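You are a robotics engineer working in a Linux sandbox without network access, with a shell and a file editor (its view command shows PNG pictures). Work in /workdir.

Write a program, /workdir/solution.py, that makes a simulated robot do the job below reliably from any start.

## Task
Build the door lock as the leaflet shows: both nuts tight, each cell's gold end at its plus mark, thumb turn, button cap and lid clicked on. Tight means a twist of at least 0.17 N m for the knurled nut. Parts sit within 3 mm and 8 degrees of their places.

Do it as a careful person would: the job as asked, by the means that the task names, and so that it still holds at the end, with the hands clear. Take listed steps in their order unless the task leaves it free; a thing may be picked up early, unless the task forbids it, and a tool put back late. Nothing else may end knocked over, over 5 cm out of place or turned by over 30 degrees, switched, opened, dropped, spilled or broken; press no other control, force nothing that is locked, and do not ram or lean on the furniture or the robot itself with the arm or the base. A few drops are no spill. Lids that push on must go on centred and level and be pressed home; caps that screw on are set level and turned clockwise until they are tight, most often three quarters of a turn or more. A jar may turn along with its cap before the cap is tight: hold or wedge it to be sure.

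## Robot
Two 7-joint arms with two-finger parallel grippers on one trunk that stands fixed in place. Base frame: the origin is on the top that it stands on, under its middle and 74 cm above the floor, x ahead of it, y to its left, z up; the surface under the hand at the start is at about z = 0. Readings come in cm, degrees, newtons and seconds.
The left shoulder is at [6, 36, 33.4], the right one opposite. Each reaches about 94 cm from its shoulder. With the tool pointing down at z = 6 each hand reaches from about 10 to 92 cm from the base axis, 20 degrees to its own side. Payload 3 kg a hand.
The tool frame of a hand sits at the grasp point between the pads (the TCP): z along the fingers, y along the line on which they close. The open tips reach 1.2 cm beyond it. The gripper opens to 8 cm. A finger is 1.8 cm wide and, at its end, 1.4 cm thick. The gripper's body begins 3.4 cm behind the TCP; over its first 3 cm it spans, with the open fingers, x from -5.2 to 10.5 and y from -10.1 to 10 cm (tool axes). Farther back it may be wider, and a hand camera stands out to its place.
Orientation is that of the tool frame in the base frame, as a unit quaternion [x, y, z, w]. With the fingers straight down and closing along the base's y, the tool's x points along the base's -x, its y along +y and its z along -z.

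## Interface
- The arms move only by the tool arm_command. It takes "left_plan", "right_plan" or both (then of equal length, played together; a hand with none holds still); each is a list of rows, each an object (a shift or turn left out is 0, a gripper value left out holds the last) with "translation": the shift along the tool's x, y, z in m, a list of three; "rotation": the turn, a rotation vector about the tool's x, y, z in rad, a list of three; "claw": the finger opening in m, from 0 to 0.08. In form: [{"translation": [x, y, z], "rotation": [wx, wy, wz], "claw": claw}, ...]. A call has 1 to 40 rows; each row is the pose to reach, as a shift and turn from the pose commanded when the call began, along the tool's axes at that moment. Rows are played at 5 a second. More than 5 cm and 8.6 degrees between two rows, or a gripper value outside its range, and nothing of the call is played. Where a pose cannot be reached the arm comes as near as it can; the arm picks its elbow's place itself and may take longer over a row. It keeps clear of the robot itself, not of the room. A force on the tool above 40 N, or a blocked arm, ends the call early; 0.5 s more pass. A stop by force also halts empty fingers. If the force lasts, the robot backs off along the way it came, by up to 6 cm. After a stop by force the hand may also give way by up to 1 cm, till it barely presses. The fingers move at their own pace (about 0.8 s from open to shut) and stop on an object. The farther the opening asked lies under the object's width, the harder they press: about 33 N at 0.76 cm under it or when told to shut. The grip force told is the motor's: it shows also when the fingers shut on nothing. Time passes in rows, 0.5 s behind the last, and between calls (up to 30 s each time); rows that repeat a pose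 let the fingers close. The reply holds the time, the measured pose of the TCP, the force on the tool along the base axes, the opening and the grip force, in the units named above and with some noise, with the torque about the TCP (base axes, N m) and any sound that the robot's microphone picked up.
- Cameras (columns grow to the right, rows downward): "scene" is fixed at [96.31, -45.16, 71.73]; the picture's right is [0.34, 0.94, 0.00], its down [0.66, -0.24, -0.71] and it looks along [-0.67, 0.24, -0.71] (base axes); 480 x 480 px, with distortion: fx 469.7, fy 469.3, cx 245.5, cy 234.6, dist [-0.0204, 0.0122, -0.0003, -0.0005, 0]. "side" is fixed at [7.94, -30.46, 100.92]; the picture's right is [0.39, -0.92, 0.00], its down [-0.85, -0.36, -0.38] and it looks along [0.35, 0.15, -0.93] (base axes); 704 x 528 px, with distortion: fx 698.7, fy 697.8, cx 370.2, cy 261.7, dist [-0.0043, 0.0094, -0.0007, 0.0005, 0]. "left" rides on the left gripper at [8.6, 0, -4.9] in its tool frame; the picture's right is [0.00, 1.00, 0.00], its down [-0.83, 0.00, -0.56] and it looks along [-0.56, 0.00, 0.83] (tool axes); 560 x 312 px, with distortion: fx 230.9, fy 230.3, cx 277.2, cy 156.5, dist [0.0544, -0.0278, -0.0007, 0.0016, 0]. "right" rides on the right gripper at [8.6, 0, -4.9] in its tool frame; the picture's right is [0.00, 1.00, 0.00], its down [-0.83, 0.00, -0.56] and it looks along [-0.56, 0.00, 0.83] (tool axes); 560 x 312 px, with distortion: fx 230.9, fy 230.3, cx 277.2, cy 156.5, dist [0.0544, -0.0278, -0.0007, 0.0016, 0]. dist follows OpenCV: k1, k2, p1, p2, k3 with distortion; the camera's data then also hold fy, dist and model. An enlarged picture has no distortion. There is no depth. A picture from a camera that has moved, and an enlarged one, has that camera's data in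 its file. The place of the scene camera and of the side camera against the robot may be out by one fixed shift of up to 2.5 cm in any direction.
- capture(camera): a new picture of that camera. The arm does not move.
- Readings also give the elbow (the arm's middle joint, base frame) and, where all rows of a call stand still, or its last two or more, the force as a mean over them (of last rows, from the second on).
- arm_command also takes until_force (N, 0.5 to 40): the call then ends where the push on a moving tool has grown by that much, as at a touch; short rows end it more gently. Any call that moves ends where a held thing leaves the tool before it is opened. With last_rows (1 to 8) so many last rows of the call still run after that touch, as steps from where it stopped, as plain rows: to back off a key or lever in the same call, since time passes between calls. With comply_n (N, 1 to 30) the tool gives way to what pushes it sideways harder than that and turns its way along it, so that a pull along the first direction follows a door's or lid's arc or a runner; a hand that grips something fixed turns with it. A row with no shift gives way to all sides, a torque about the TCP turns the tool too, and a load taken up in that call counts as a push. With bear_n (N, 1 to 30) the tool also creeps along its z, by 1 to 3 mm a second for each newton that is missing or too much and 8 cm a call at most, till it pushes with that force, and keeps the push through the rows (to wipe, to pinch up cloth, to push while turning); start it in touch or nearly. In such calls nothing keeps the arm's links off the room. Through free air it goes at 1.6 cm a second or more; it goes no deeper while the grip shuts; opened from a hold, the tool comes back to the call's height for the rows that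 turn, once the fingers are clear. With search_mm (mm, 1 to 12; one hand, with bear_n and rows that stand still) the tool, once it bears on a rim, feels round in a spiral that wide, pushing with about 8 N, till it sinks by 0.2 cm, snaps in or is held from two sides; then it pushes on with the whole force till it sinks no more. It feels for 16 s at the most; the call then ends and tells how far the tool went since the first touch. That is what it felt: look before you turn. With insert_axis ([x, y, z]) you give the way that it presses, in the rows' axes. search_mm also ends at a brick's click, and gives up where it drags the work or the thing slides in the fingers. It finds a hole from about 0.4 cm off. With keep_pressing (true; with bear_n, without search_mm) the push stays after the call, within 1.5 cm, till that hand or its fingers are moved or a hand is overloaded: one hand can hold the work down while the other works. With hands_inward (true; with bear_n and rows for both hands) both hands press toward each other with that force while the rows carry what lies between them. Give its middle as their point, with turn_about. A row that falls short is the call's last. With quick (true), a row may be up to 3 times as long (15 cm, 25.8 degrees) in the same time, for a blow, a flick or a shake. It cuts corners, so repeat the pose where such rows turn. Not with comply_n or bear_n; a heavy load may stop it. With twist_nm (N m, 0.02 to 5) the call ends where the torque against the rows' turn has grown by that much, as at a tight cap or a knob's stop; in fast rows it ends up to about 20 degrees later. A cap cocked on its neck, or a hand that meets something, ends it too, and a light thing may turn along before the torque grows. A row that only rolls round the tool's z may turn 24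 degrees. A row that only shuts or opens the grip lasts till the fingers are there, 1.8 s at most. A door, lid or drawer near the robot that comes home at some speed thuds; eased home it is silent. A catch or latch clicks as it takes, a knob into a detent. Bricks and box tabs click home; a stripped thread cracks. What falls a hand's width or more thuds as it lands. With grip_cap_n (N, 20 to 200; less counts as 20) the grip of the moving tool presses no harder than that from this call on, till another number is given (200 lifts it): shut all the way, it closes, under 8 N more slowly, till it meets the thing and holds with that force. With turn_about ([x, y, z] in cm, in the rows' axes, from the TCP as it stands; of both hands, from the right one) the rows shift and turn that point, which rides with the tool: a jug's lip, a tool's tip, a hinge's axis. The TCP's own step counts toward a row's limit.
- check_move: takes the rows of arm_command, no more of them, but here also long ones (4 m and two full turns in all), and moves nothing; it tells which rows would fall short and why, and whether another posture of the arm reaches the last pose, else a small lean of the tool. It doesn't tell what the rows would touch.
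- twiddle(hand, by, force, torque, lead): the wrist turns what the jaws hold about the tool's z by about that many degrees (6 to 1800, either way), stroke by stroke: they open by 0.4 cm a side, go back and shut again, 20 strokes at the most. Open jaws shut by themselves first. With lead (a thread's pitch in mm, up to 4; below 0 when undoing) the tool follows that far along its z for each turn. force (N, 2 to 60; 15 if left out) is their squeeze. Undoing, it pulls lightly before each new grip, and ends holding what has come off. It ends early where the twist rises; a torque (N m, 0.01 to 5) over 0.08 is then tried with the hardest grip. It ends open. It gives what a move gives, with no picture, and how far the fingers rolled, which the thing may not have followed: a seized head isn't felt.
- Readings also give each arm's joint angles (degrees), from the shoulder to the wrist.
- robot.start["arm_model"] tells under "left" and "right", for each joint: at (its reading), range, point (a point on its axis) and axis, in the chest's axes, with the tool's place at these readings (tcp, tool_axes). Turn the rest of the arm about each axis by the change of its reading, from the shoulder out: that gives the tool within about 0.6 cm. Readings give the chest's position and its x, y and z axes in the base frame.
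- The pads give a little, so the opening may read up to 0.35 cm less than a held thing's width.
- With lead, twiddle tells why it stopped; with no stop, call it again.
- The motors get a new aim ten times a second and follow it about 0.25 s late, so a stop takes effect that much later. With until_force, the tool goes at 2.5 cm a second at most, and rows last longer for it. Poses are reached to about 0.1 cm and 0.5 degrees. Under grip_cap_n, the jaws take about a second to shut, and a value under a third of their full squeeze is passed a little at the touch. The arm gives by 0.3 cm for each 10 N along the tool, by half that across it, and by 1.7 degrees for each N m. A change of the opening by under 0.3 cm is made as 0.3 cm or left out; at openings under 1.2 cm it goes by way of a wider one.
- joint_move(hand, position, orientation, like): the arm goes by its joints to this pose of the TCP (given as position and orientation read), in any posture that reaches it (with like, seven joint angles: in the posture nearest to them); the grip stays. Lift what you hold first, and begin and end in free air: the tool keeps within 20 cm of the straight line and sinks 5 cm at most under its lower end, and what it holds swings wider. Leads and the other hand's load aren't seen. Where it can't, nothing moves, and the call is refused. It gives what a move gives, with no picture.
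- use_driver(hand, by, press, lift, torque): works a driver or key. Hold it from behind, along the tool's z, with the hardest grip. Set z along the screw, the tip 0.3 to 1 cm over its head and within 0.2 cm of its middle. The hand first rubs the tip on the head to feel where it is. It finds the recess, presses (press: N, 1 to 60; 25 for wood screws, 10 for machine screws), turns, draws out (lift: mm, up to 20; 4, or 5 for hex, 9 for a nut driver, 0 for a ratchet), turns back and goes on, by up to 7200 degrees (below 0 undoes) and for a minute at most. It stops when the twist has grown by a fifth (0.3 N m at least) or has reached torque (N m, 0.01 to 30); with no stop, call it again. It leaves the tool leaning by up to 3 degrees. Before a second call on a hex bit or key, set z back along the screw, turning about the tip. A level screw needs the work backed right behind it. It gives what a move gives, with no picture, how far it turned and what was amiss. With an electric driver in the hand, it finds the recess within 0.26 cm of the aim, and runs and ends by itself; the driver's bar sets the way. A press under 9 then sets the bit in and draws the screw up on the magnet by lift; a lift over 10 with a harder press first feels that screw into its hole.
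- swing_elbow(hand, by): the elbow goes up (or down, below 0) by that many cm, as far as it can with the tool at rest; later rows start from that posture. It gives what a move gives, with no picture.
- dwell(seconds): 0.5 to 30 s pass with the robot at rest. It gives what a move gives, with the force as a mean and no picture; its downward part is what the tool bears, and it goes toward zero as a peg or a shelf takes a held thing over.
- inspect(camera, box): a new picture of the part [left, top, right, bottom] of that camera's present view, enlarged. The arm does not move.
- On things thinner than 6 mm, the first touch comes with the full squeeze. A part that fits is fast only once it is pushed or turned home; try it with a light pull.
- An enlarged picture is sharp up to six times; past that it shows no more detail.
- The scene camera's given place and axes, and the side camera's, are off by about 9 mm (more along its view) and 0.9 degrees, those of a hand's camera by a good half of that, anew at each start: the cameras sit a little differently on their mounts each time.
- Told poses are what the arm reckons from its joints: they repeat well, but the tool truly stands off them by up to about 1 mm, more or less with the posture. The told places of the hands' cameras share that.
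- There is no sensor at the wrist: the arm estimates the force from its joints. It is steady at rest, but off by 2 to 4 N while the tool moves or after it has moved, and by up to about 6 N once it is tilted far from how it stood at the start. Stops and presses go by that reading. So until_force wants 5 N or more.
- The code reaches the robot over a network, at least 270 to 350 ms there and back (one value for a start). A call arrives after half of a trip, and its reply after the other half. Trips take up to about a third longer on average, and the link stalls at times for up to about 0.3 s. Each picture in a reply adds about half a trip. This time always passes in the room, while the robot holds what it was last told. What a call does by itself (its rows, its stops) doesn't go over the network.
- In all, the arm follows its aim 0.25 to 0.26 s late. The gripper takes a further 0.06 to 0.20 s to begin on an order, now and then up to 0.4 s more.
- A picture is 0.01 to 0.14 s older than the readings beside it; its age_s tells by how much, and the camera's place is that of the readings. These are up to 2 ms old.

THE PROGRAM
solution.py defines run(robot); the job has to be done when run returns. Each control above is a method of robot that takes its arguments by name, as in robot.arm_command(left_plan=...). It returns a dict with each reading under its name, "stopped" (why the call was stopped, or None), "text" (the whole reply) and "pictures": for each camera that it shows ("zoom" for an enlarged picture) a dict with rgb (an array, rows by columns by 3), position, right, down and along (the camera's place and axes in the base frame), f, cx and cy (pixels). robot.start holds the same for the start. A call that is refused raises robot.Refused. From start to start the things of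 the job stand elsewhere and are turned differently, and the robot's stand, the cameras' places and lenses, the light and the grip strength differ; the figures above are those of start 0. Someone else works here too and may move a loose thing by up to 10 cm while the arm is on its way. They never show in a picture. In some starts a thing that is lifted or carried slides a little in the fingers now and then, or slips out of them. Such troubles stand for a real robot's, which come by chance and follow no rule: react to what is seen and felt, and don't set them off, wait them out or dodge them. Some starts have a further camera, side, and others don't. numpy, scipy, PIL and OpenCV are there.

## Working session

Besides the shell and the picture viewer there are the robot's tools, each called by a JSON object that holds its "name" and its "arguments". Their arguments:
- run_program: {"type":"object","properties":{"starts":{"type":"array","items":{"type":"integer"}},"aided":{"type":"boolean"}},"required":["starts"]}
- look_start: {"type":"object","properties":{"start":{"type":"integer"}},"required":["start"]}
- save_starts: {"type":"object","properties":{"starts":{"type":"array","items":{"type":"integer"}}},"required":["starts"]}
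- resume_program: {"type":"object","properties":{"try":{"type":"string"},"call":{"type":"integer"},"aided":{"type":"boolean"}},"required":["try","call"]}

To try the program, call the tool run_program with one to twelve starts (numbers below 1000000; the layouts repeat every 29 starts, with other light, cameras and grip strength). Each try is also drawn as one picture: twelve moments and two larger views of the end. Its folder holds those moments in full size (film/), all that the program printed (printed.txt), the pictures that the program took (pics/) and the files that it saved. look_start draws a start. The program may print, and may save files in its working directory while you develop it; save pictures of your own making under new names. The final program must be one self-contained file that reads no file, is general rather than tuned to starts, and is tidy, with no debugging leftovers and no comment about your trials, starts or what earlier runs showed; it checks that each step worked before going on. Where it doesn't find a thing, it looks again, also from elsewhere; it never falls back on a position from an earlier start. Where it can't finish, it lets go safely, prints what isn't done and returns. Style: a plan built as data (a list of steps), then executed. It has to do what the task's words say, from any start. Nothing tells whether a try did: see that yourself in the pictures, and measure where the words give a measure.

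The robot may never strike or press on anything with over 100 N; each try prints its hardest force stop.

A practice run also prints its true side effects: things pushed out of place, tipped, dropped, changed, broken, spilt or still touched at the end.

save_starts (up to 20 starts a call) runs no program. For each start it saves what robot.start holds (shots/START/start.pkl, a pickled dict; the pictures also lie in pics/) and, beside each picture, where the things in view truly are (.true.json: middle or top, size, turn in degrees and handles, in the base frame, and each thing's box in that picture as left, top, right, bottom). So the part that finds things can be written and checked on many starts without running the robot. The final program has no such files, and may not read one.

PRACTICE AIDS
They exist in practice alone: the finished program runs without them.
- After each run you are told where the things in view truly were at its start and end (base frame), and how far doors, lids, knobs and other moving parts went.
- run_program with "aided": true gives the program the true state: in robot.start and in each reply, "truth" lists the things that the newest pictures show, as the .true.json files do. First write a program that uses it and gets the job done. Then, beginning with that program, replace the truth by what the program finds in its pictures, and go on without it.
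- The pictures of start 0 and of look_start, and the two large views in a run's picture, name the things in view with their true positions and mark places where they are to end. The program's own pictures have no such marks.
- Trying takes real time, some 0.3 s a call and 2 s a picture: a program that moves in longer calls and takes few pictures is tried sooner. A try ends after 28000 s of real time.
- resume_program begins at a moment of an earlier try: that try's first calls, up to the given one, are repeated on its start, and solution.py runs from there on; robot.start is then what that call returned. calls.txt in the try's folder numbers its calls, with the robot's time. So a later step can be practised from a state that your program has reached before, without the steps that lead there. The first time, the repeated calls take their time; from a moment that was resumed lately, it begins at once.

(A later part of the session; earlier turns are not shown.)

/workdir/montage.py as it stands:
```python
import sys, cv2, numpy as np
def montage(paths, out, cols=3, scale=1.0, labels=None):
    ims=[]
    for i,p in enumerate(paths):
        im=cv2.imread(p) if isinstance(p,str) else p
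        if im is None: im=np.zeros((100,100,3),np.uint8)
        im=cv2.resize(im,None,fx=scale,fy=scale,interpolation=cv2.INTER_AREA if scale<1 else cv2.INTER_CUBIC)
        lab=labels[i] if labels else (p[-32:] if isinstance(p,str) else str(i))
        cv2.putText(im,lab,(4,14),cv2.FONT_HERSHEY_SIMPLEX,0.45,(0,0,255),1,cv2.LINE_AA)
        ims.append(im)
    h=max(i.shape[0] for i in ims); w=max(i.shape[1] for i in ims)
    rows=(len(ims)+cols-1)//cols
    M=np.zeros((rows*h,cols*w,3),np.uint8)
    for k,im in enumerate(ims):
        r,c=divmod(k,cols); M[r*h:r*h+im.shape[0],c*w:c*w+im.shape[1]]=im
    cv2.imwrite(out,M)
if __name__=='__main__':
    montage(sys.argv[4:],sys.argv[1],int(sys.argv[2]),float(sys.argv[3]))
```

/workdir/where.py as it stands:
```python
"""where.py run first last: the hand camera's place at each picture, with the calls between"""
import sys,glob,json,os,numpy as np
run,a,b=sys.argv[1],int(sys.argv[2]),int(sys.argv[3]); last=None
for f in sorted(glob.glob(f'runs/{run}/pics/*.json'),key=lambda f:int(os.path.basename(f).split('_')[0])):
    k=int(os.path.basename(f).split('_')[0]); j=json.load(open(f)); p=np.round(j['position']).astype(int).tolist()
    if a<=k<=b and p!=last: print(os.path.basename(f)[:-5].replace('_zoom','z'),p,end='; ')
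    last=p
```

{"name": "run_program", "arguments": {"starts": [146,147,148,149,150,151,152,153,154,155], "aided": false}}

```text
start 146: the program ran to its end; ended at 2480 s after 1269 calls; force stops 1, the hardest at 40 N; side effects: none; picture: runs/060_start146/film.png
truly, at the start (base frame, cm): dead bolt middle [31.1, -42.2, 0.7], turned -89.0 degrees; round buzzer middle [39.6, -33.0, 0.7], turned 2.0 degrees; worm motor middle [27.3, 12.5, 0.9], turned 42.0 degrees; large gear middle [20.4, 3.7, 0.8], turned 124.0 degrees; small gear middle [39.6, -9.5, 0.8], turned 177.0 degrees; circuit board middle [38.7, 2.7, 0.8], turned 80.0 degrees; lock cover middle [54.1, -60.4, 2.3], turned 11.0 degrees; teal cell middle [28.4, -3.9, 0.7], turned 77.0 degrees; teal cell middle [37.2, -4.5, 0.7], turned -136.0 degrees; teal cell middle [51.6, -13.3, 0.7], turned 99.0 degrees; teal cell middle [44.5, -17.8, 1.2], turned -90.0 degrees; knurled nut middle [33.0, -50.2, 0.7], turned 138.0 degrees; knurled nut middle [26.9, -62.4, 0.7], turned 78.0 degrees; thumb turn middle [40.0, -55.2, 1.1], turned -4.0 degrees; red button cap middle [43.9, -36.3, 0.6], turned 168.0 degrees; battery lid middle [47.0, -28.1, 1.6], turned -129.0 degrees
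truly, at the end (base frame, cm): dead bolt middle [28.1, -32.5, 2.3], turned -91.0 degrees; round buzzer middle [34.7, -30.6, 2.3], turned -136.0 degrees; worm motor middle [33.7, -25.9, 2.5], turned -89.0 degrees; large gear middle [31.5, -28.0, 3.0], turned 108.0 degrees; small gear middle [32.2, -30.9, 3.0], turned 145.0 degrees; circuit board middle [27.3, -25.1, 3.0], turned -90.0 degrees; lock cover middle [30.6, -28.2, 3.9], turned -90.0 degrees; teal cell middle [30.6, -16.6, 2.3], turned 89.0 degrees; teal cell middle [30.6, -18.4, 2.3], turned -89.0 degrees; teal cell middle [30.6, -20.2, 2.3], turned 90.0 degrees; teal cell middle [30.5, -14.8, 2.3], turned -89.0 degrees; knurled nut middle [31.0, -23.1, 5.7], turned 131.0 degrees; knurled nut middle [34.5, -33.1, 5.7], turned 170.0 degrees; thumb turn middle [31.5, -28.0, 7.3], turned 91.0 degrees; red button cap middle [27.0, -24.7, 5.6], turned 66.0 degrees; battery lid middle [30.5, -17.5, 3.2], turned -90.0 degrees
Trouble with the motor: the left hand was stopped.
Trouble with the motor: the left arm was stopped on its way.
Trouble with the motor: it does not lie as it did.
Trouble with the motor: it does not lie as it did.
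Trouble with the motor: it does not lie as it did.
Trouble with the motor: it does not lie as it did.
Trouble with the motor: it does not lie as it did.
Trouble with the motor: it does not lie as it did.
Trouble with the motor: it does not lie as it did.
Trouble with the motor: it does not lie as it did.
Trouble with the cover: the right arm was stopped on its way.
The lock is built.

start 147: the program ran to its end; ended at 2264 s after 1091 calls; force stops 1, the hardest at 52 N; side effects: none; picture: runs/060_start147/film.png
truly, at the start (base frame, cm): dead bolt middle [21.8, -61.5, 0.7], turned -125.0 degrees; round buzzer middle [18.7, -31.4, 0.7], turned 175.0 degrees; worm motor middle [30.6, -2.2, 0.9], turned 19.0 degrees; large gear middle [59.3, 3.3, 0.8], turned -114.0 degrees; small gear middle [26.0, 11.9, 0.8], turned -86.0 degrees; circuit board middle [15.5, -11.0, 0.8], turned 27.0 degrees; lock cover middle [44.9, -53.8, 2.3], turned -138.0 degrees; teal cell middle [41.8, -7.0, 0.7], turned -175.0 degrees; teal cell middle [42.8, 3.1, 0.7], turned 175.0 degrees; teal cell middle [44.5, -14.0, 1.2], turned -90.0 degrees; teal cell middle [50.5, -11.1, 0.7], turned 17.0 degrees; knurled nut middle [25.0, -45.7, 0.7], turned 124.0 degrees; knurled nut middle [32.0, -54.8, 0.7], turned 45.0 degrees; thumb turn middle [30.9, -39.7, 1.1], turned -89.0 degrees; red button cap middle [37.6, -38.7, 0.6], turned 97.0 degrees; battery lid middle [45.9, -39.2, 1.6], turned -162.0 degrees
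truly, at the end (base frame, cm): dead bolt middle [28.0, -32.4, 2.3], turned -90.0 degrees; round buzzer middle [34.8, -30.7, 2.3], turned -178.0 degrees; worm motor middle [33.7, -25.9, 2.5], turned -90.0 degrees; large gear middle [31.5, -28.0, 3.0], turned 140.0 degrees; circuit board middle [27.2, -25.2, 3.0], turned -90.0 degrees; lock cover middle [30.6, -28.2, 3.9], turned -90.0 degrees; teal cell middle [30.6, -20.2, 2.3], turned 89.0 degrees; teal cell middle [30.5, -14.8, 2.3], turned -89.0 degrees; teal cell middle [30.6, -16.7, 2.3], turned 90.0 degrees; teal cell middle [30.5, -18.4, 2.3], turned -90.0 degrees; knurled nut middle [31.0, -23.1, 5.7], turned 110.0 degrees; knurled nut middle [34.5, -33.1, 5.7], turned 22.0 degrees; thumb turn middle [31.5, -28.0, 7.3], turned 90.0 degrees; red button cap middle [27.0, -24.7, 5.6], turned 144.0 degrees; battery lid middle [30.5, -17.5, 3.2], turned -90.0 degrees
Trouble with the buzzer: the left hand did not get where it was sent.
Trouble with the bolt: it is not under the hand.
Trouble with the board: it does not go into its seat.
The lock is built.

start 148: the program ran to its end; ended at 1891 s after 952 calls; force stops 0; side effects: none; picture: runs/060_start148/film.png
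truly, at the start (base frame, cm): dead bolt middle [30.8, -29.8, 0.7], turned -49.0 degrees; round buzzer middle [50.1, -40.6, 0.7], turned -43.0 degrees; worm motor middle [33.1, 8.4, 0.9], turned 131.0 degrees; large gear middle [18.9, 19.6, 0.8], turned 84.0 degrees; small gear middle [36.2, -8.4, 0.8], turned -33.0 degrees; circuit board middle [12.3, -23.3, 0.8], turned 77.0 degrees; lock cover middle [65.8, -31.5, 2.3], turned -5.0 degrees; teal cell middle [20.3, -1.2, 0.7], turned 82.0 degrees; teal cell middle [15.0, -5.9, 0.7], turned 78.0 degrees; teal cell middle [41.0, 4.9, 0.7], turned -176.0 degrees; teal cell middle [37.0, -2.3, 1.2], turned -45.0 degrees; knurled nut middle [48.2, -18.7, 0.7], turned -37.0 degrees; knurled nut middle [50.5, -34.1, 0.7], turned -94.0 degrees; thumb turn middle [58.1, -15.0, 1.1], turned 91.0 degrees; red button cap middle [45.8, -27.5, 0.6], turned -56.0 degrees; battery lid middle [43.8, -6.1, 1.6], turned -48.0 degrees
truly, at the end (base frame, cm): dead bolt middle [35.6, -24.2, 2.3], turned -45.0 degrees; round buzzer middle [39.2, -18.3, 2.3], turned -116.0 degrees; worm motor middle [35.2, -15.7, 2.5], turned -45.0 degrees; large gear middle [35.0, -18.8, 3.0], turned -142.0 degrees; small gear middle [37.5, -20.2, 3.0], turned 116.0 degrees; lock cover middle [34.4, -19.5, 3.9], turned -45.0 degrees; teal cell middle [26.3, -11.3, 2.3], turned 134.0 degrees; teal cell middle [27.5, -12.7, 2.3], turned -45.0 degrees; teal cell middle [24.9, -10.2, 2.3], turned -45.0 degrees; knurled nut middle [31.2, -15.6, 5.7], turned 161.0 degrees; knurled nut middle [40.7, -20.2, 5.7], turned 52.0 degrees; thumb turn middle [35.0, -18.7, 7.3], turned 136.0 degrees; red button cap middle [29.4, -19.6, 5.6], turned 143.0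 degrees; battery lid middle [26.9, -12.0, 3.2], turned -45.0 degrees
The lock is built.

start 149: the program ran to its end; ended at 1925 s after 972 calls; force stops 1, the hardest at 40 N; side effects: none; picture: runs/060_start149/film.png
truly, at the start (base frame, cm): dead bolt middle [19.5, -25.3, 0.7], turned 77.0 degrees; round buzzer middle [32.1, -28.9, 0.7], turned 165.0 degrees; worm motor middle [12.2, 4.1, 0.9], turned -170.0 degrees; large gear middle [21.3, 6.4, 0.8], turned -167.0 degrees; small gear middle [19.5, -0.7, 0.8], turned 171.0 degrees; circuit board middle [14.2, -5.3, 0.8], turned -35.0 degrees; lock cover middle [57.8, -45.5, 2.3], turned -67.0 degrees; teal cell middle [15.1, 13.9, 0.7], turned 26.0 degrees; teal cell middle [30.8, -1.8, 0.7], turned 101.0 degrees; teal cell middle [33.1, 11.5, 0.7], turned -91.0 degrees; teal cell middle [42.0, 3.6, 0.7], turned 23.0 degrees; knurled nut middle [41.7, -30.1, 0.7], turned -23.0 degrees; knurled nut middle [43.8, -25.4, 0.7], turned -99.0 degrees; thumb turn middle [56.2, -25.6, 1.1], turned 17.0 degrees; red button cap middle [55.1, -11.4, 0.6], turned -105.0 degrees; battery lid middle [45.2, -8.4, 1.6], turned 73.0 degrees
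truly, at the end (base frame, cm): dead bolt middle [35.7, -24.2, 2.3], turned -45.0 degrees; round buzzer middle [39.1, -18.3, 2.3], turned 169.0 degrees; worm motor middle [35.1, -15.8, 2.5], turned -45.0 degrees; large gear middle [35.0, -18.8, 3.0], turned 25.0 degrees; small gear middle [37.6, -20.3, 3.0], turned 36.0 degrees; circuit board middle [30.0, -19.7, 3.0], turned -45.0 degrees; lock cover middle [34.5, -19.6, 3.9], turned -45.0 degrees; teal cell middle [27.5, -12.7, 2.3], turned -45.0 degrees; teal cell middle [26.3, -11.4, 2.3], turned 135.0 degrees; teal cell middle [28.8, -13.9, 2.3], turned 135.0 degrees; teal cell middle [25.0, -10.1, 2.3], turned -45.0 degrees; knurled nut middle [31.2, -15.6, 5.7], turned -129.0 degrees; knurled nut middle [40.7, -20.2, 5.7], turned 56.0 degrees; thumb turn middle [35.0, -18.7, 7.3], turned -45.0 degrees; red button cap middle [29.4, -19.6, 5.6], turned 179.0 degrees; battery lid middle [26.9, -12.0, 3.2], turned 135.0 degrees
Trouble with the cell: the right arm was stopped on its way.
Trouble with the cell: the fingers did not get it right.
Trouble with the buzzer: the left arm was stopped on its way.
Trouble with the bolt: the left hand was stopped.
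The lock is built.

start 150: the program ran to its end; ended at 1787 s after 933 calls; force stops 0; side effects: none; picture: runs/060_start150/film.png
truly, at the start (base frame, cm): dead bolt middle [25.7, -27.6, 0.7], turned -170.0 degrees; round buzzer middle [35.3, -35.4, 0.7], turned -143.0 degrees; worm motor middle [16.1, -20.1, 0.9], turned -51.0 degrees; large gear middle [18.9, 9.1, 0.8], turned -148.0 degrees; small gear middle [22.7, 0.6, 0.8], turned -98.0 degrees; circuit board middle [25.8, -6.7, 0.8], turned -124.0 degrees; lock cover middle [68.0, -29.0, 2.3], turned 51.0 degrees; teal cell middle [25.0, 15.4, 0.7], turned -158.0 degrees; teal cell middle [36.3, 7.7, 0.7], turned -103.0 degrees; teal cell middle [34.6, -2.6, 1.2], turned -57.0 degrees; teal cell middle [41.9, 2.2, 0.7], turned 179.0 degrees; knurled nut middle [56.1, -33.4, 0.7], turned 43.0 degrees; knurled nut middle [47.8, -34.3, 0.7], turned -7.0 degrees; thumb turn middle [62.5, -18.1, 1.1], turned 46.0 degrees; red button cap middle [51.7, -25.8, 0.6], turned 157.0 degrees; battery lid middle [50.4, -13.2, 1.6], turned -94.0 degrees
truly, at the end (base frame, cm): dead bolt middle [39.2, -27.8, 2.3], turned -45.0 degrees; round buzzer middle [42.7, -21.7, 2.3], turned -101.0 degrees; worm motor middle [38.6, -19.2, 2.5], turned -44.0 degrees; large gear middle [38.6, -22.3, 3.0], turned 76.0 degrees; small gear middle [41.1, -23.9, 3.0], turned -64.0 degrees; circuit board middle [33.6, -23.2, 3.0], turned -45.0 degrees; lock cover middle [37.9, -23.0, 3.8], turned -45.0 degrees; teal cell middle [31.0, -16.3, 2.3], turned -45.0 degrees; teal cell middle [32.4, -17.5, 2.3], turned 135.0 degrees; teal cell middle [28.5, -13.7, 2.3], turned -44.0 degrees; teal cell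 middle [29.8, -14.9, 2.3], turned 135.0 degrees; knurled nut middle [34.7, -19.1, 5.7], turned -149.0 degrees; knurled nut middle [44.3, -23.7, 5.7], turned -38.0 degrees; thumb turn middle [38.5, -22.3, 7.3], turned -45.0 degrees; red button cap middle [32.9, -23.1, 5.6], turned -35.0 degrees; battery lid middle [30.4, -15.5, 3.2], turned -45.0 degrees
Trouble with the cell: it is not fast.
The lock is built.

start 151: the program ran to its end; ended at 1752 s after 845 calls; force stops 0; side effects: none; picture: runs/060_start151/film.png
truly, at the start (base frame, cm): dead bolt middle [33.0, -37.6, 0.7], turned 109.0 degrees; round buzzer middle [27.4, -24.6, 0.7], turned 161.0 degrees; worm motor middle [5.8, -17.6, 0.9], turned -109.0 degrees; large gear middle [16.1, -5.9, 0.8], turned 121.0 degrees; small gear middle [20.7, 14.3, 0.8], turned -140.0 degrees; circuit board middle [10.0, -9.9, 0.8], turned -119.0 degrees; lock cover middle [58.2, -32.4, 2.3], turned -133.0 degrees; teal cell middle [22.6, 7.5, 1.2], turned -33.0 degrees; teal cell middle [37.9, 7.3, 0.7], turned 79.0 degrees; teal cell middle [52.8, -7.5, 0.7], turned -138.0 degrees; teal cell middle [36.2, -5.9, 0.7], turned 13.0 degrees; knurled nut middle [42.8, -27.1, 0.7], turned -75.0 degrees; knurled nut middle [39.3, -32.4, 0.7], turned 115.0 degrees; thumb turn middle [51.2, -18.4, 1.1], turned -3.0 degrees; red button cap middle [61.0, -16.5, 0.6], turned 24.0 degrees; battery lid middle [41.6, -1.0, 1.6], turned 129.0 degrees
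truly, at the end (base frame, cm): dead bolt middle [35.6, -24.2, 2.3], turned -45.0 degrees; round buzzer middle [39.2, -18.2, 2.3], turned 26.0 degrees; worm motor middle [35.0, -15.7, 2.5], turned -45.0 degrees; large gear middle [35.0, -18.8, 3.0], turned -148.0 degrees; small gear middle [37.6, -20.3, 3.0], turned 49.0 degrees; circuit board middle [30.0, -19.6, 3.0], turned -45.0 degrees; lock cover middle [34.4, -19.6, 3.9], turned -45.0 degrees; teal cell middle [28.8, -13.9, 2.3], turned 135.0 degrees; teal cell middle [27.5, -12.7, 2.3], turned -44.0 degrees; teal cell middle [26.2, -11.4, 2.3], turned 134.0 degrees; teal cell middle [24.9, -10.2, 2.3], turned 136.0 degrees; knurled nut middle [40.7, -20.2, 5.7], turned 107.0 degrees; knurled nut middle [31.2, -15.6, 5.7], turned 0.0 degrees; thumb turn middle [35.0, -18.7, 7.3], turned 135.0 degrees; red button cap middle [29.3, -19.6, 5.6], turned -55.0 degrees; battery lid middle [26.9, -12.0, 3.2], turned 135.0 degrees
Trouble with the board: the left hand was stopped.
The lock is built.

start 152: the program ran to its end; ended at 2243 s after 1072 calls; force stops 1, the hardest at 126 N; side effects: none; picture: runs/060_start152/film.png
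truly, at the start (base frame, cm): dead bolt middle [38.8, -33.8, 0.7], turned -28.0 degrees; round buzzer middle [52.3, -20.9, 0.7], turned -135.0 degrees; worm motor middle [18.2, 17.3, 0.9], turned -96.0 degrees; large gear middle [22.4, -26.3, 0.8], turned -3.0 degrees; small gear middle [16.6, -19.5, 0.8], turned -60.0 degrees; circuit board middle [18.8, 7.9, 0.8], turned 44.0 degrees; lock cover middle [71.1, -28.1, 2.3], turned -157.0 degrees; teal cell middle [27.6, 12.7, 0.7], turned -16.0 degrees; teal cell middle [22.0, 2.8, 0.7], turned 167.0 degrees; teal cell middle [35.7, 1.1, 1.2], turned -39.0 degrees; teal cell middle [38.9, 7.7, 0.7], turned -153.0 degrees; knurled nut middle [47.3, -30.5, 0.7], turned -26.0 degrees; knurled nut middle [52.6, -33.0, 0.7], turned -25.0 degrees; thumb turn middle [48.7, -23.6, 1.1], turned 66.0 degrees; red button cap middle [47.1, -14.9, 0.6], turned 132.0 degrees; battery lid middle [44.3, -8.4, 1.6], turned 50.0 degrees
truly, at the end (base frame, cm): dead bolt middle [35.7, -24.3, 2.3], turned -46.0 degrees; round buzzer middle [39.2, -18.3, 2.3], turned 121.0 degrees; worm motor middle [35.2, -15.7, 2.5], turned -45.0 degrees; large gear middle [35.0, -18.7, 3.0], turned 41.0 degrees; small gear middle [37.6, -20.3, 3.0], turned 93.0 degrees; circuit board middle [30.0, -19.7, 3.0], turned -45.0 degrees; lock cover middle [34.3, -19.5, 3.9], turned -44.0 degrees; teal cell middle [28.8, -13.9, 2.3], turned 135.0 degrees; teal cell middle [26.3, -11.4, 2.3], turned 135.0 degrees; teal cell middle [24.9, -10.2, 2.3], turned -45.0 degrees; teal cell middle [27.5, -12.7, 2.3], turned -45.0 degrees; knurled nut middle [31.2, -15.6, 5.7], turned 148.0 degrees; knurled nut middle [40.7, -20.2, 5.7], turned 138.0 degrees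; thumb turn middle [35.0, -18.7, 7.3], turned -45.0 degrees; red button cap middle [29.3, -19.6, 5.6], turned -96.0 degrees; battery lid middle [26.9, -12.0, 3.2], turned 135.0 degrees
Trouble with the board: it does not lie as it did.
Trouble with the board: it is not under the hand.
The lock is built.

start 153: the program ran to its end; ended at 1628 s after 814 calls; force stops 0; side effects: none; picture: runs/060_start153/film.png
truly, at the start (base frame, cm): dead bolt middle [36.0, 4.2, 0.7], turned -16.0 degrees; round buzzer middle [24.2, 2.6, 0.7], turned -96.0 degrees; worm motor middle [26.0, 36.2, 0.9], turned -33.0 degrees; large gear middle [51.2, 46.1, 0.8], turned 149.0 degrees; small gear middle [39.8, 37.0, 0.8], turned 121.0 degrees; circuit board middle [70.8, 37.2, 0.8], turned 158.0 degrees; lock cover middle [19.1, 18.9, 2.3], turned -157.0 degrees; teal cell middle [56.3, 43.0, 0.7], turned 149.0 degrees; teal cell middle [63.9, 21.5, 0.7], turned 122.0 degrees; teal cell middle [48.4, 37.7, 0.7], turned -133.0 degrees; teal cell middle [59.7, 16.5, 0.7], turned 19.0 degrees; knurled nut middle [28.9, 7.8, 0.7], turned -87.0 degrees; knurled nut middle [25.5, -10.3, 0.7], turned 136.0 degrees; thumb turn middle [28.3, -1.3, 1.1], turned 120.0 degrees; red button cap middle [52.0, 8.1, 0.6], turned -104.0 degrees; battery lid middle [48.2, 13.9, 1.6], turned -136.0 degrees
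truly, at the end (base frame, cm): dead bolt middle [32.3, 20.9, 2.3], turned -135.0 degrees; round buzzer middle [38.3, 17.4, 2.3], turned -81.0 degrees; worm motor middle [40.9, 21.5, 2.5], turned -135.0 degrees; large gear middle [37.8, 21.6, 3.0], turned -54.0 degrees; small gear middle [36.2, 19.0, 3.0], turned 93.0 degrees; circuit board middle [36.9, 26.6, 3.0], turned -135.0 degrees; lock cover middle [37.0, 22.2, 3.8], turned -135.0 degrees; teal cell middle [46.5, 31.6, 2.3], turned -135.0 degrees; teal cell middle [45.2, 30.4, 2.3], turned 45.0 degrees; teal cell middle [43.9, 29.1, 2.3], turned -135.0 degrees; teal cell middle [42.7, 27.8, 2.3], turned 45.0 degrees; knurled nut middle [40.9, 25.4, 5.7], turned -15.0 degrees; knurled nut middle [36.3, 15.8, 5.7], turned 20.0 degrees; thumb turn middle [37.8, 21.6, 7.3], turned -135.0 degrees; red button cap middle [37.0, 27.2, 5.6], turned 151.0 degrees; battery lid middle [44.5, 29.7, 3.2], turned 45.0 degrees
Trouble with the small gear: the hand met something.
The lock is built.

start 154: the program ran to its end; ended at 1927 s after 962 calls; force stops 0; side effects: none; picture: runs/060_start154/film.png
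truly, at the start (base frame, cm): dead bolt middle [27.5, -40.6, 0.7], turned -133.0 degrees; round buzzer middle [13.0, -20.5, 0.7], turned -56.0 degrees; worm motor middle [15.5, 9.2, 0.9], turned 116.0 degrees; large gear middle [23.9, 9.0, 0.8], turned -119.0 degrees; small gear middle [36.5, 10.5, 0.8], turned -128.0 degrees; circuit board middle [51.1, 11.7, 0.8], turned 135.0 degrees; lock cover middle [41.6, -58.8, 2.3], turned 71.0 degrees; teal cell middle [22.8, -3.9, 0.7], turned -77.0 degrees; teal cell middle [35.9, 1.5, 0.7], turned -13.0 degrees; teal cell middle [47.1, -5.0, 0.7], turned 18.0 degrees; teal cell middle [35.5, -12.7, 0.7], turned 118.0 degrees; knurled nut middle [19.7, -46.7, 0.7], turned -59.0 degrees; knurled nut middle [37.3, -40.8, 0.7], turned 101.0 degrees; thumb turn middle [46.7, -36.1, 1.1], turned -53.0 degrees; red button cap middle [19.6, -35.3, 0.6], turned 76.0 degrees; battery lid middle [40.2, -26.2, 1.6], turned -136.0 degrees
truly, at the end (base frame, cm): dead bolt middle [23.1, -27.5, 2.3], turned -90.0 degrees; round buzzer middle [29.8, -25.6, 2.3], turned -100.0 degrees; worm motor middle [28.7, -20.9, 2.5], turned -90.0 degrees; large gear middle [26.5, -23.1, 3.0], turned -113.0 degrees; small gear middle [27.2, -25.9, 3.0], turned -38.0 degrees; circuit board middle [22.3, -20.2, 3.0], turned -90.0 degrees; lock cover middle [25.5, -23.1, 3.8], turned -90.0 degrees; teal cell middle [25.5, -13.4, 2.3], turned -90.0 degrees; teal cell middle [25.5, -9.8, 2.3], turned -89.0 degrees; teal cell middle [25.6, -11.6, 2.3], turned 90.0 degrees; teal cell middle [25.6, -15.3, 2.3], turned 90.0 degrees; knurled nut middle [26.0, -18.1, 5.7], turned 59.0 degrees; knurled nut middle [29.5, -28.1, 5.7], turned -66.0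 degrees; thumb turn middle [26.5, -23.0, 7.3], turned -90.0 degrees; red button cap middle [22.0, -19.5, 5.6], turned 106.0 degrees; battery lid middle [25.5, -12.5, 3.2], turned -90.0 degrees
Trouble with the thumb turn: the left arm was stopped on its way.
The lock is built.

start 155: the program ran to its end; ended at 1931 s after 1008 calls; force stops 0; side effects: none; picture: runs/060_start155/film.png
truly, at the start (base frame, cm): dead bolt middle [25.4, -39.6, 0.7], turned -78.0 degrees; round buzzer middle [25.1, -60.5, 0.7], turned -169.0 degrees; worm motor middle [27.7, -0.8, 0.9], turned 57.0 degrees; large gear middle [20.8, 13.5, 0.8], turned 75.0 degrees; small gear middle [13.3, -17.1, 0.8], turned 130.0 degrees; circuit board middle [51.5, 6.6, 0.8], turned 58.0 degrees; lock cover middle [42.9, -59.7, 2.3], turned 139.0 degrees; teal cell middle [35.7, 4.4, 0.7], turned 154.0 degrees; teal cell middle [37.1, 12.6, 0.7], turned -101.0 degrees; teal cell middle [45.5, -1.1, 0.7], turned 71.0 degrees; teal cell middle [38.1, -17.8, 0.7], turned 97.0 degrees; knurled nut middle [41.7, -32.1, 0.7], turned -46.0 degrees; knurled nut middle [31.1, -53.5, 0.7], turned -101.0 degrees; thumb turn middle [41.3, -41.8, 1.1], turned 30.0 degrees; red button cap middle [38.8, -36.9, 0.6], turned -33.0 degrees; battery lid middle [39.5, -25.1, 1.6], turned -178.0 degrees
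truly, at the end (base frame, cm): dead bolt middle [23.1, -27.5, 2.3], turned -91.0 degrees; worm motor middle [28.7, -20.9, 2.5], turned -90.0 degrees; large gear middle [26.5, -23.0, 3.0], turned -94.0 degrees; small gear middle [27.2, -25.9, 3.0], turned -110.0 degrees; circuit board middle [22.2, -20.1, 3.0], turned -90.0 degrees; lock cover middle [25.4, -23.1, 3.9], turned -90.0 degrees; teal cell middle [25.5, -9.8, 2.3], turned -90.0 degrees; teal cell middle [25.6, -11.6, 2.3], turned 90.0 degrees; teal cell middle [25.5, -15.2, 2.3], turned 91.0 degrees; teal cell middle [25.5, -13.4, 2.3], turned 90.0 degrees; knurled nut middle [26.0, -18.1, 5.7], turned 137.0 degrees; knurled nut middle [29.5, -28.1, 5.7], turned 172.0 degrees; thumb turn middle [26.5, -23.0, 7.3], turned 90.0 degrees; red button cap middle [21.8, -19.6, 5.6], turned 116.0 degrees; battery lid middle [25.5, -12.5, 3.2], turned -90.0 degrees
Trouble with the buzzer: the right arm was stopped on its way.
Trouble with the buzzer: the right arm was stopped on its way.
The lock is built.
```

```bash
cd /workdir && cmp solution.py final_v5.py; ls runs/060_start152 runs/060_start152/film; python where.py 060_start152 0 1200 | cut -c1-6000; echo; python polar.py 060_start146:30.5:-17.5:-90 060_start147:30.5:-17.5:-90 060_start148:26.9:-12:-45 060_start149:26.9:-12:-45 060_start150:30.4:-15.5:-45 060_start151:26.9:-12:-45 060_start152:26.9:-12:-45 060_start153:44.5:29.7:-135 060_start154:25.5:-12.5:-90 060_start155:25.5:-12.5:-90
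```

```text
runs/060_start152:
calls.txt
film
film.png
pics
printed.txt
solution.py

runs/060_start152/film:
00_0s.png
01_51s.png
02_113s.png
03_212s.png
04_347s.png
05_533s.png
06_772s.png
07_957s.png
08_1185s.png
09_1549s.png
10_1906s.png
11_2243s.png
000_left [47, -6, 40]; 000_scene [-23, 16, 88]; 000_side [13, -26, 113]; 000_right [31, -50, 33]; 005_left [37, -4, 44]; 010_left [31, -15, 27]; 037_right [29, -16, 27]; 060_left [14, -27, 31]; 067_left [25, 7, 36]; 078_left [58, -22, 31]; 088_right [34, -48, 36]; 100_right [-9, 9, 31]; 112_right [26, 23, 30]; 117_right [76, -48, 36]; 124_right [34, 2, 36]; 133_right [-9, -5, 31]; 148_right [42, -2, 31]; 151_right [-1, 5, 36]; 155_right [40, -8, 36]; 159_right [15, 3, 30]; 163_right [11, 10, 30]; 166_right [38, -31, 36]; 179_right [-19, 14, 30]; 199_right [-27, -5, 25]; 213_left [14, -27, 24]; 218_left [30, -3, 24]; 221_left [52, -25, 41]; 222z [52, -25, 40]; 226_left [4, 11, 40]; 231_left [-4, -12, 24]; 240_right [72, -57, 41]; 243_right [35, 5, 41]; 251_left [42, -2, 40]; 252z [42, -2, 41]; 261_right [-25, -13, 34]; 266_right [20, 5, 34]; 269_right [40, -8, 41]; 273_right [26, 19, 34]; 275_right [20, -4, 34]; 277_right [16, 20, 41]; 282_right [38, -31, 41]; 287_right [25, 3, 41]; 290_right [20, 12, 34]; 299_left [29, 7, 18]; 303z [29, 7, 9]; 310z [19, -4, 10]; 326z [17, -6, 19]; 330_left [30, 1, 18]; 333z [31, 1, 9]; 341z [32, -17, 10]; 356z [34, -16, 19]; 365_right [27, 2, 16]; 368z [29, 3, 7]; 375z [55, -27, 16]; 386_left [54, -6, 18]; 389z [55, -6, 9]; 397z [21, -7, 10]; 413z [19, -9, 19]; 421_right [19, 15, 18]; 424z [19, 15, 9]; 430z [48, -20, 18]; 445z [48, -20, 9]; 453z [35, -20, 10]; 468z [37, -18, 19]; 472_left [44, -23, 17]; 476z [44, -23, 9]; 482z [39, -10, 10]; 489z [39, -10, 19]; 492_left [30, -30, 18]; 495z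 [30, -30, 9]; 501z [29, -18, 10]; 513z [29, -18, 19]; 521_right [25, 14, 18]; 526_right [29, -17, 32]; 536_right [13, 2, 18]; 539z [13, 2, 9]; 542_right [19, 6, 31]; 546z [17, 10, 41]; 549z [33, -6, 37]; 552z [5, -6, 37]; 555z [36, 0, 41]; 559z [22, 15, 33]; 563z [48, 16, 37]; 566_right [15, 13, 36]; 579_left [-3, -10, 31]; 583_left [50, -18, 35]; 591_right [24, 21, 30]; 593_right [40, 0, 31]; 597_right [15, -2, 30]; 602_right [-32, 9, 36]; 614_right [74, -46, 36]; 619_right [29, -17, 32]; 628_right [53, -24, 27]; 633_right [28, 20, 18]; 637z [28, 20, 9]; 644z [63, -23, 18]; 655_left [50, -11, 18]; 658z [50, -10, 9]; 666z [24, -14, 11]; 674z [24, -14, 19]; 682_right [17, 10, 18]; 685z [17, 10, 9]; 695z [41, -21, 10]; 706z [41, -21, 19]; 717_left [31, -26, 18]; 720z [31, -26, 9]; 726z [41, -13, 15]; 733z [41, -13, 19]; 736_left [23, -14, 18]; 739z [23, -14, 9]; 745z [29, -23, 12]; 753z [29, -23, 19]; 761_right [66, -35, 22]; 764z [65, -35, 12]; 775z [37, -19, 19]; 783z [43, -22, 19]; 792_left [56, -32, 17]; 795z [56, -33, 9]; 802z [22, -16, 14]; 939z [22, -14, 19]; 946_right [44, -33, 17]; 949z [44, -32, 9]; 955z [49, -22, 14]; 1041z [49, -23, 19]; 1048_left [55, -14, 17]; 1051z [56, -14, 9]; 1057z [23, -14, 13]; 1069z [23, -14, 19]; 1072_left [57, -27, 18]; 1075z [57, -27, 10]; 1082z [46, -23, 18]; 1089_left [46, -10, 18]; 1092z [46, -10, 9]; 1098z [29, -13, 15]; 1111z [29, -13, 19]; 1114_left [50, -2, 20]; 1117z [50, -2, 11]; 1123z [22, -8, 16]; 1137z [21, -6, 19]; 1139z [25, -11, 23]; 
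```

View /workdir/runs/060_start152/film.png

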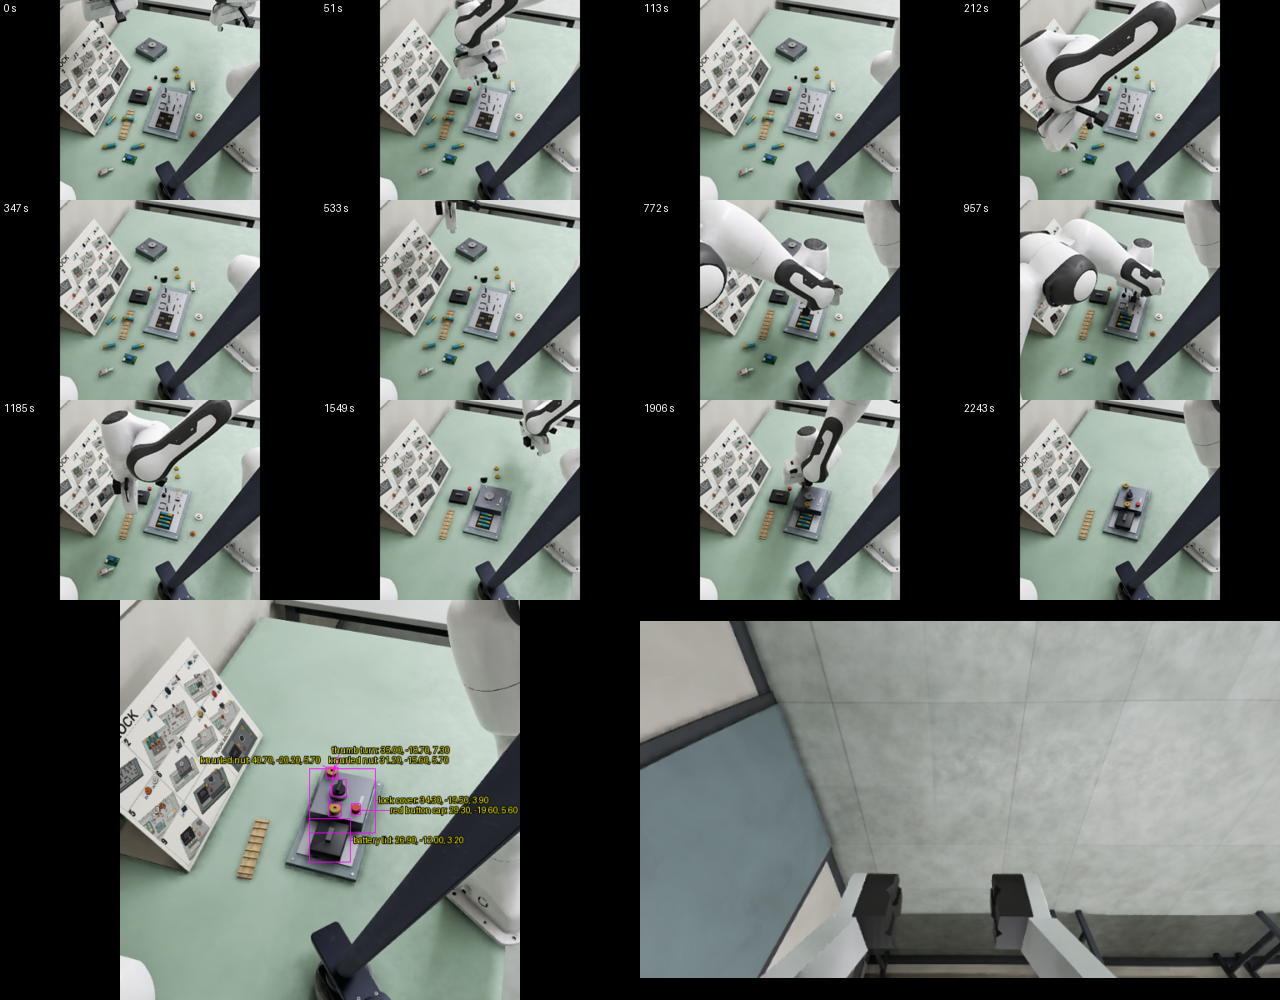

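```bash
cd /workdir && sed -n '50,260p' runs/060_start152/calls.txt | awk '{printf "%s:%.1f%s ", $1,$2-p,substr($4,1,1); p=$2}'; echo; echo; sed -n '470,580p' runs/060_start152/calls.txt | awk '{printf "%s:%.1f%s ", $1,$2-p,substr($4,1,1); p=$2}'; echo; cat exp/limit.py; cat exp/dev.py | head -70; cat build.py
```

```text
50:69.7i 51:0.6i 52:0.7i 53:3.7j 54:3.2j 55:0.3c 56:0.6i 57:0.9i 58:0.7i 59:0.7i 60:0.7i 61:0.8i 62:0.6i 63:5.5j 64:0.3c 65:0.9i 66:0.8i 67:0.7i 68:15.5j 69:3.0j 70:2.7j 71:2.6j 72:0.3c 73:1.0i 74:1.0i 75:0.9i 76:6.4j 77:3.4j 78:1.7j 79:2.0j 80:1.9j 81:0.4c 82:0.7i 83:6.3j 84:1.6j 85:1.7j 86:1.5j 87:2.4j 88:1.8j 89:2.8j 90:1.5j 91:0.5c 92:3.3j 93:1.9j 94:1.7j 95:0.4c 96:0.7i 97:1.0i 98:0.9i 99:4.8j 100:3.1j 101:0.3c 102:0.5i 103:6.5j 104:2.0j 105:1.7j 106:1.8j 107:1.9j 108:2.0j 109:0.3c 110:0.8i 111:0.8i 112:0.8i 113:6.6j 114:1.9j 115:2.7j 116:2.5j 117:1.7j 118:2.4j 119:1.7j 120:2.5j 121:0.4c 122:2.8j 123:1.8j 124:0.3c 125:3.4j 126:2.1j 127:0.4c 128:0.5i 129:3.6j 130:2.7j 131:0.4c 132:0.6i 133:2.8j 134:0.3c 135:3.4j 136:2.9j 137:0.3c 138:0.8i 139:0.8i 140:6.5j 141:1.8j 142:2.8j 143:2.4j 144:1.8j 145:1.9j 146:2.0j 147:2.1j 148:0.4c 149:10.2j 150:1.9j 151:1.8j 152:2.6j 153:2.6j 154:2.6j 155:2.6j 156:20.2j 157:2.4j 158:2.3j 159:2.3j 160:3.6j 161:2.3j 162:2.1j 163:1.6j 164:2.5j 165:0.3c 166:0.8i 167:10.8j 168:2.5j 169:3.0j 170:3.0j 171:3.5j 172:2.9j 173:2.6j 174:2.4j 175:2.5j 176:2.4j 177:0.4c 178:2.6j 179:2.3j 180:2.1j 181:2.0j 182:0.4c 183:0.5i 184:5.8j 185:0.4c 186:0.8i 187:4.1j 188:3.4j 189:0.3c 190:0.8i 191:0.9i 192:3.0j 193:1.5j 194:0.3c 195:2.8j 196:2.6j 197:1.9j 198:2.1j 199:2.0j 200:2.6j 201:1.7j 202:0.3c 203:3.9j 204:4.1j 205:0.4c 206:0.5i 207:3.7j 208:2.3j 209:3.0j 210:2.1j 211:16.7j 212:0.4c 213:0.5i 214:3.3j 215:4.2j 216:3.7j 217:2.9j 218:2.6j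 219:2.1j 220:2.3j 221:0.4c 222:4.9j 223:1.7j 224:2.6j 225:0.3c 226:3.2j 227:2.8j 228:0.4c 229:0.5i 230:3.3j 231:2.4j 232:0.3c 233:3.1j 234:0.4c 235:5.9j 236:0.3c 237:0.5i 238:3.3j 239:2.4j 240:0.4c 241:0.7i 242:0.8i 243:2.9j 244:2.4j 245:0.4c 246:0.5i 247:2.4j 248:0.3c 249:10.5j 250:3.5j 251:2.8j 252:2.6j 253:2.8j 254:2.1j 255:1.6a 256:0.3c 257:0.5i 258:0.9i 259:4.6a 260:0.4i 

470:1000.9j 471:1.5a 472:0.3c 473:0.5i 474:0.7i 475:0.6i 476:0.6i 477:0.6i 478:0.6i 479:2.8j 480:1.4a 481:0.4c 482:0.6i 483:4.7a 484:0.3i 485:2.8a 486:2.2j 487:0.4c 488:0.8i 489:5.1j 490:1.7a 491:0.3i 492:5.0j 493:1.0a 494:0.3i 495:3.8j 496:1.0a 497:0.4i 498:17.5j 499:1.0a 500:0.4i 501:5.0j 502:1.1a 503:0.3i 504:4.5j 505:4.3j 506:1.0a 507:0.4i 508:12.4j 509:4.1j 510:0.4c 511:3.8j 512:3.3j 513:3.1j 514:2.8j 515:2.9j 516:2.9j 517:1.6j 518:1.7j 519:2.0j 520:2.2j 521:0.4c 522:4.1j 523:3.6j 524:0.4c 525:0.5i 526:33.0j 527:2.9j 528:3.4j 529:2.5j 530:3.2j 531:3.3j 532:0.3c 533:4.1j 534:0.3c 535:3.0j 536:2.6j 537:0.4c 538:4.1j 539:3.2j 540:2.1j 541:0.4c 542:0.7i 543:0.9i 544:0.9i 545:0.7i 546:6.2j 547:1.9j 548:3.3j 549:3.1j 550:2.5j 551:2.1j 552:2.1j 553:0.3c 554:0.6i 555:2.8j 556:2.4j 557:1.0a 558:0.3c 559:0.6i 560:0.6i 561:0.6i 562:0.6i 563:0.7i 564:0.6i 565:5.1j 566:1.1a 567:0.3c 568:0.5i 569:2.7j 570:1.8j 571:1.6a 572:0.4c 573:0.5i 574:6.3a 575:0.4i 576:2.5i 577:2.2a 578:2.0a 579:2.7a 580:2.1j 

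_attempt=Builder.attempt; _N=[0]
def _limited(self,*a):
    _N[0]+=1
    if _N[0]>LIMIT: raise Impasse('limit')
    return _attempt(self,*a)
Builder.attempt=_limited
LIMIT=5

import pickle, time as _time, traceback
LOG=[]; NOTE=['']; CALLS=[0]
def said(link): return ' | '.join(l for l in link.readings['text'].split('\n') if not l.startswith(('t:','left_','right_','chest','left joints','right joints')))[:700]
def _f(a):
    if isinstance(a,np.ndarray): return '['+' '.join(f'{x:.2f}' for x in a.ravel())+']'
    return f'{a:.2f}' if isinstance(a,(float,np.floating)) else str(a)
_TR=open('trace.txt','w')
def trace(*a): _print(f'{CALLS[0]}:',*map(_f,a),file=_TR,flush=True); NOTE[0]=a[0]
_call=Link.call; SAID=['']
def _logged(self,control,**k):
    CALLS[0]+=1
    try: r=_call(self,control,**k)
    except Refusal as e:
        CALLS[0]-=1; trace('REFUSED',control,str(e)[-70:],np.array(k.get('position',[0.])),np.array(k.get('like',[0.]))); raise
    SAID[0]=said(self)+' '+str({n:r.get(n) for h in HANDS if h+'_plan' in k for n in (h+'_position',h+'_force',h+'_joint angles')})
    if r.get('heard') or r.get('stopped') and 'as much as was asked' not in str(r['stopped']): trace('   >>',control,r.get('heard'),str(r.get('stopped'))[:200])
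    for c,p in r.get('pictures',{}).items():
        LOG.append(dict(call=CALLS[0],cam=k.get('camera'),box=k.get('box'),pic=dict(p,rgb=cv2.imencode('.png',p['rgb'])[1]),read={a:b for a,b in self.readings.items() if a not in('pictures','arm_model')},state=STATE()))
    return r
Link.call=_logged
B=[None]; TALL=[None]
_moved=LEAFLET_STAND.moved
def _mv(T): TALL[0]=T; return _moved(T)
LEAFLET_STAND.moved=_mv
def STATE():
    b=B[0]
    return b and dict(things=[(t.kind.name,t.at.copy(),t.fitted,t.kind.rest.tolist() if t.perched else t.kind.part.lies.index(t.kind)) for t in b.bench.things],mount={h:a.mount.copy() for h,a in b.arms.items()},leaflet=1,tall=TALL[0])
def save(): pickle.dump(LOG,open('log.pkl','wb'))
_KIND={'dead bolt':BOLT,'round buzzer':BUZZER,'worm motor':MOTOR,'large gear':LARGE_GEAR,'small gear':SMALL_GEAR,'circuit board':BOARD,'lock cover':COVER,'teal cell':CELL,'knurled nut':NUT,'thumb turn':TURN,'red button cap':CAP,'battery lid':LID}
def truth_things(robot):
    out={}
    for t in robot.start['truth']:
        if t['name'] in _KIND:
            k=_KIND[t['name']]; z=t['centre'][2]-t['size'][2]/2; T=pose((*t['centre'][:2],z if z>.12 else 0),t['yaw'])
            out[tuple(t['centre'])]=Thing(k,T@shift(-1.12) if k is MOTOR else T)
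    return list(out.values())
def true_now(link,kind):
    out=[]
    for t in link.readings.get('truth',[]):
        if _KIND.get(t['name']) is kind.part:
            T=pose(t['centre'],t['yaw'])@shift(z=-t['size'][2]/2); out.append((T@shift(-1.12) if kind is MOTOR else T,t.get('tilt',0)))
    return out
def truth_of(link,part): return [(t['centre'],t['tilt'] if 'tilt' in t else 0) for t in link.readings.get('truth',[]) if _KIND.get(t['name']) is part]
def truly(link,kind,at):
    c=true_now(link,kind)
    if not c: return ''
    T,tilt=min(c,key=lambda T:norm((T[0]-at)[:3,3])); d=(at-T)[:3,3]
    return f"{'TRUE' if norm(d)<1.2 else 'FALSE'} {_f(d)} {wrap(yaw_of(at)-yaw_of(T),kind.period):.0f} tilt {tilt}"
def _tinit(self,*a): Exception.__init__(self,*a); trace('   !! trouble:',*a,*([SAID[0]] if 'where it was sent' in a[0] or 'met something' in a[0] else []))
Trouble.__init__=_tinit

_print=print
def print(*a):
    import sys
    e=sys.exc_info()[1]
    if e is not None and not isinstance(e,(Trouble,Impasse)): trace('Traceback',traceback.format_exc()); _print('EXC',traceback.format_exc()[-400:])
    elif not str(a[0]).startswith('Trouble with'): _print(*a); trace('PRINT',*a)
"""build.py [extra files...]: solution.py = src/[a-z]_*.py (only those up to letter given by -u) + extra"""
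import sys,glob
args=sys.argv[1:]; upto='z'
if args and args[0]=='-u': upto=args[1]; args=args[2:]
files=[f for f in sorted(glob.glob('/workdir/src/?_*.py')) if f.split('/')[-1][0]<=upto]+args
open('/workdir/solution.py','w').write(''.join(open(f).read() for f in files))
print(files)
```

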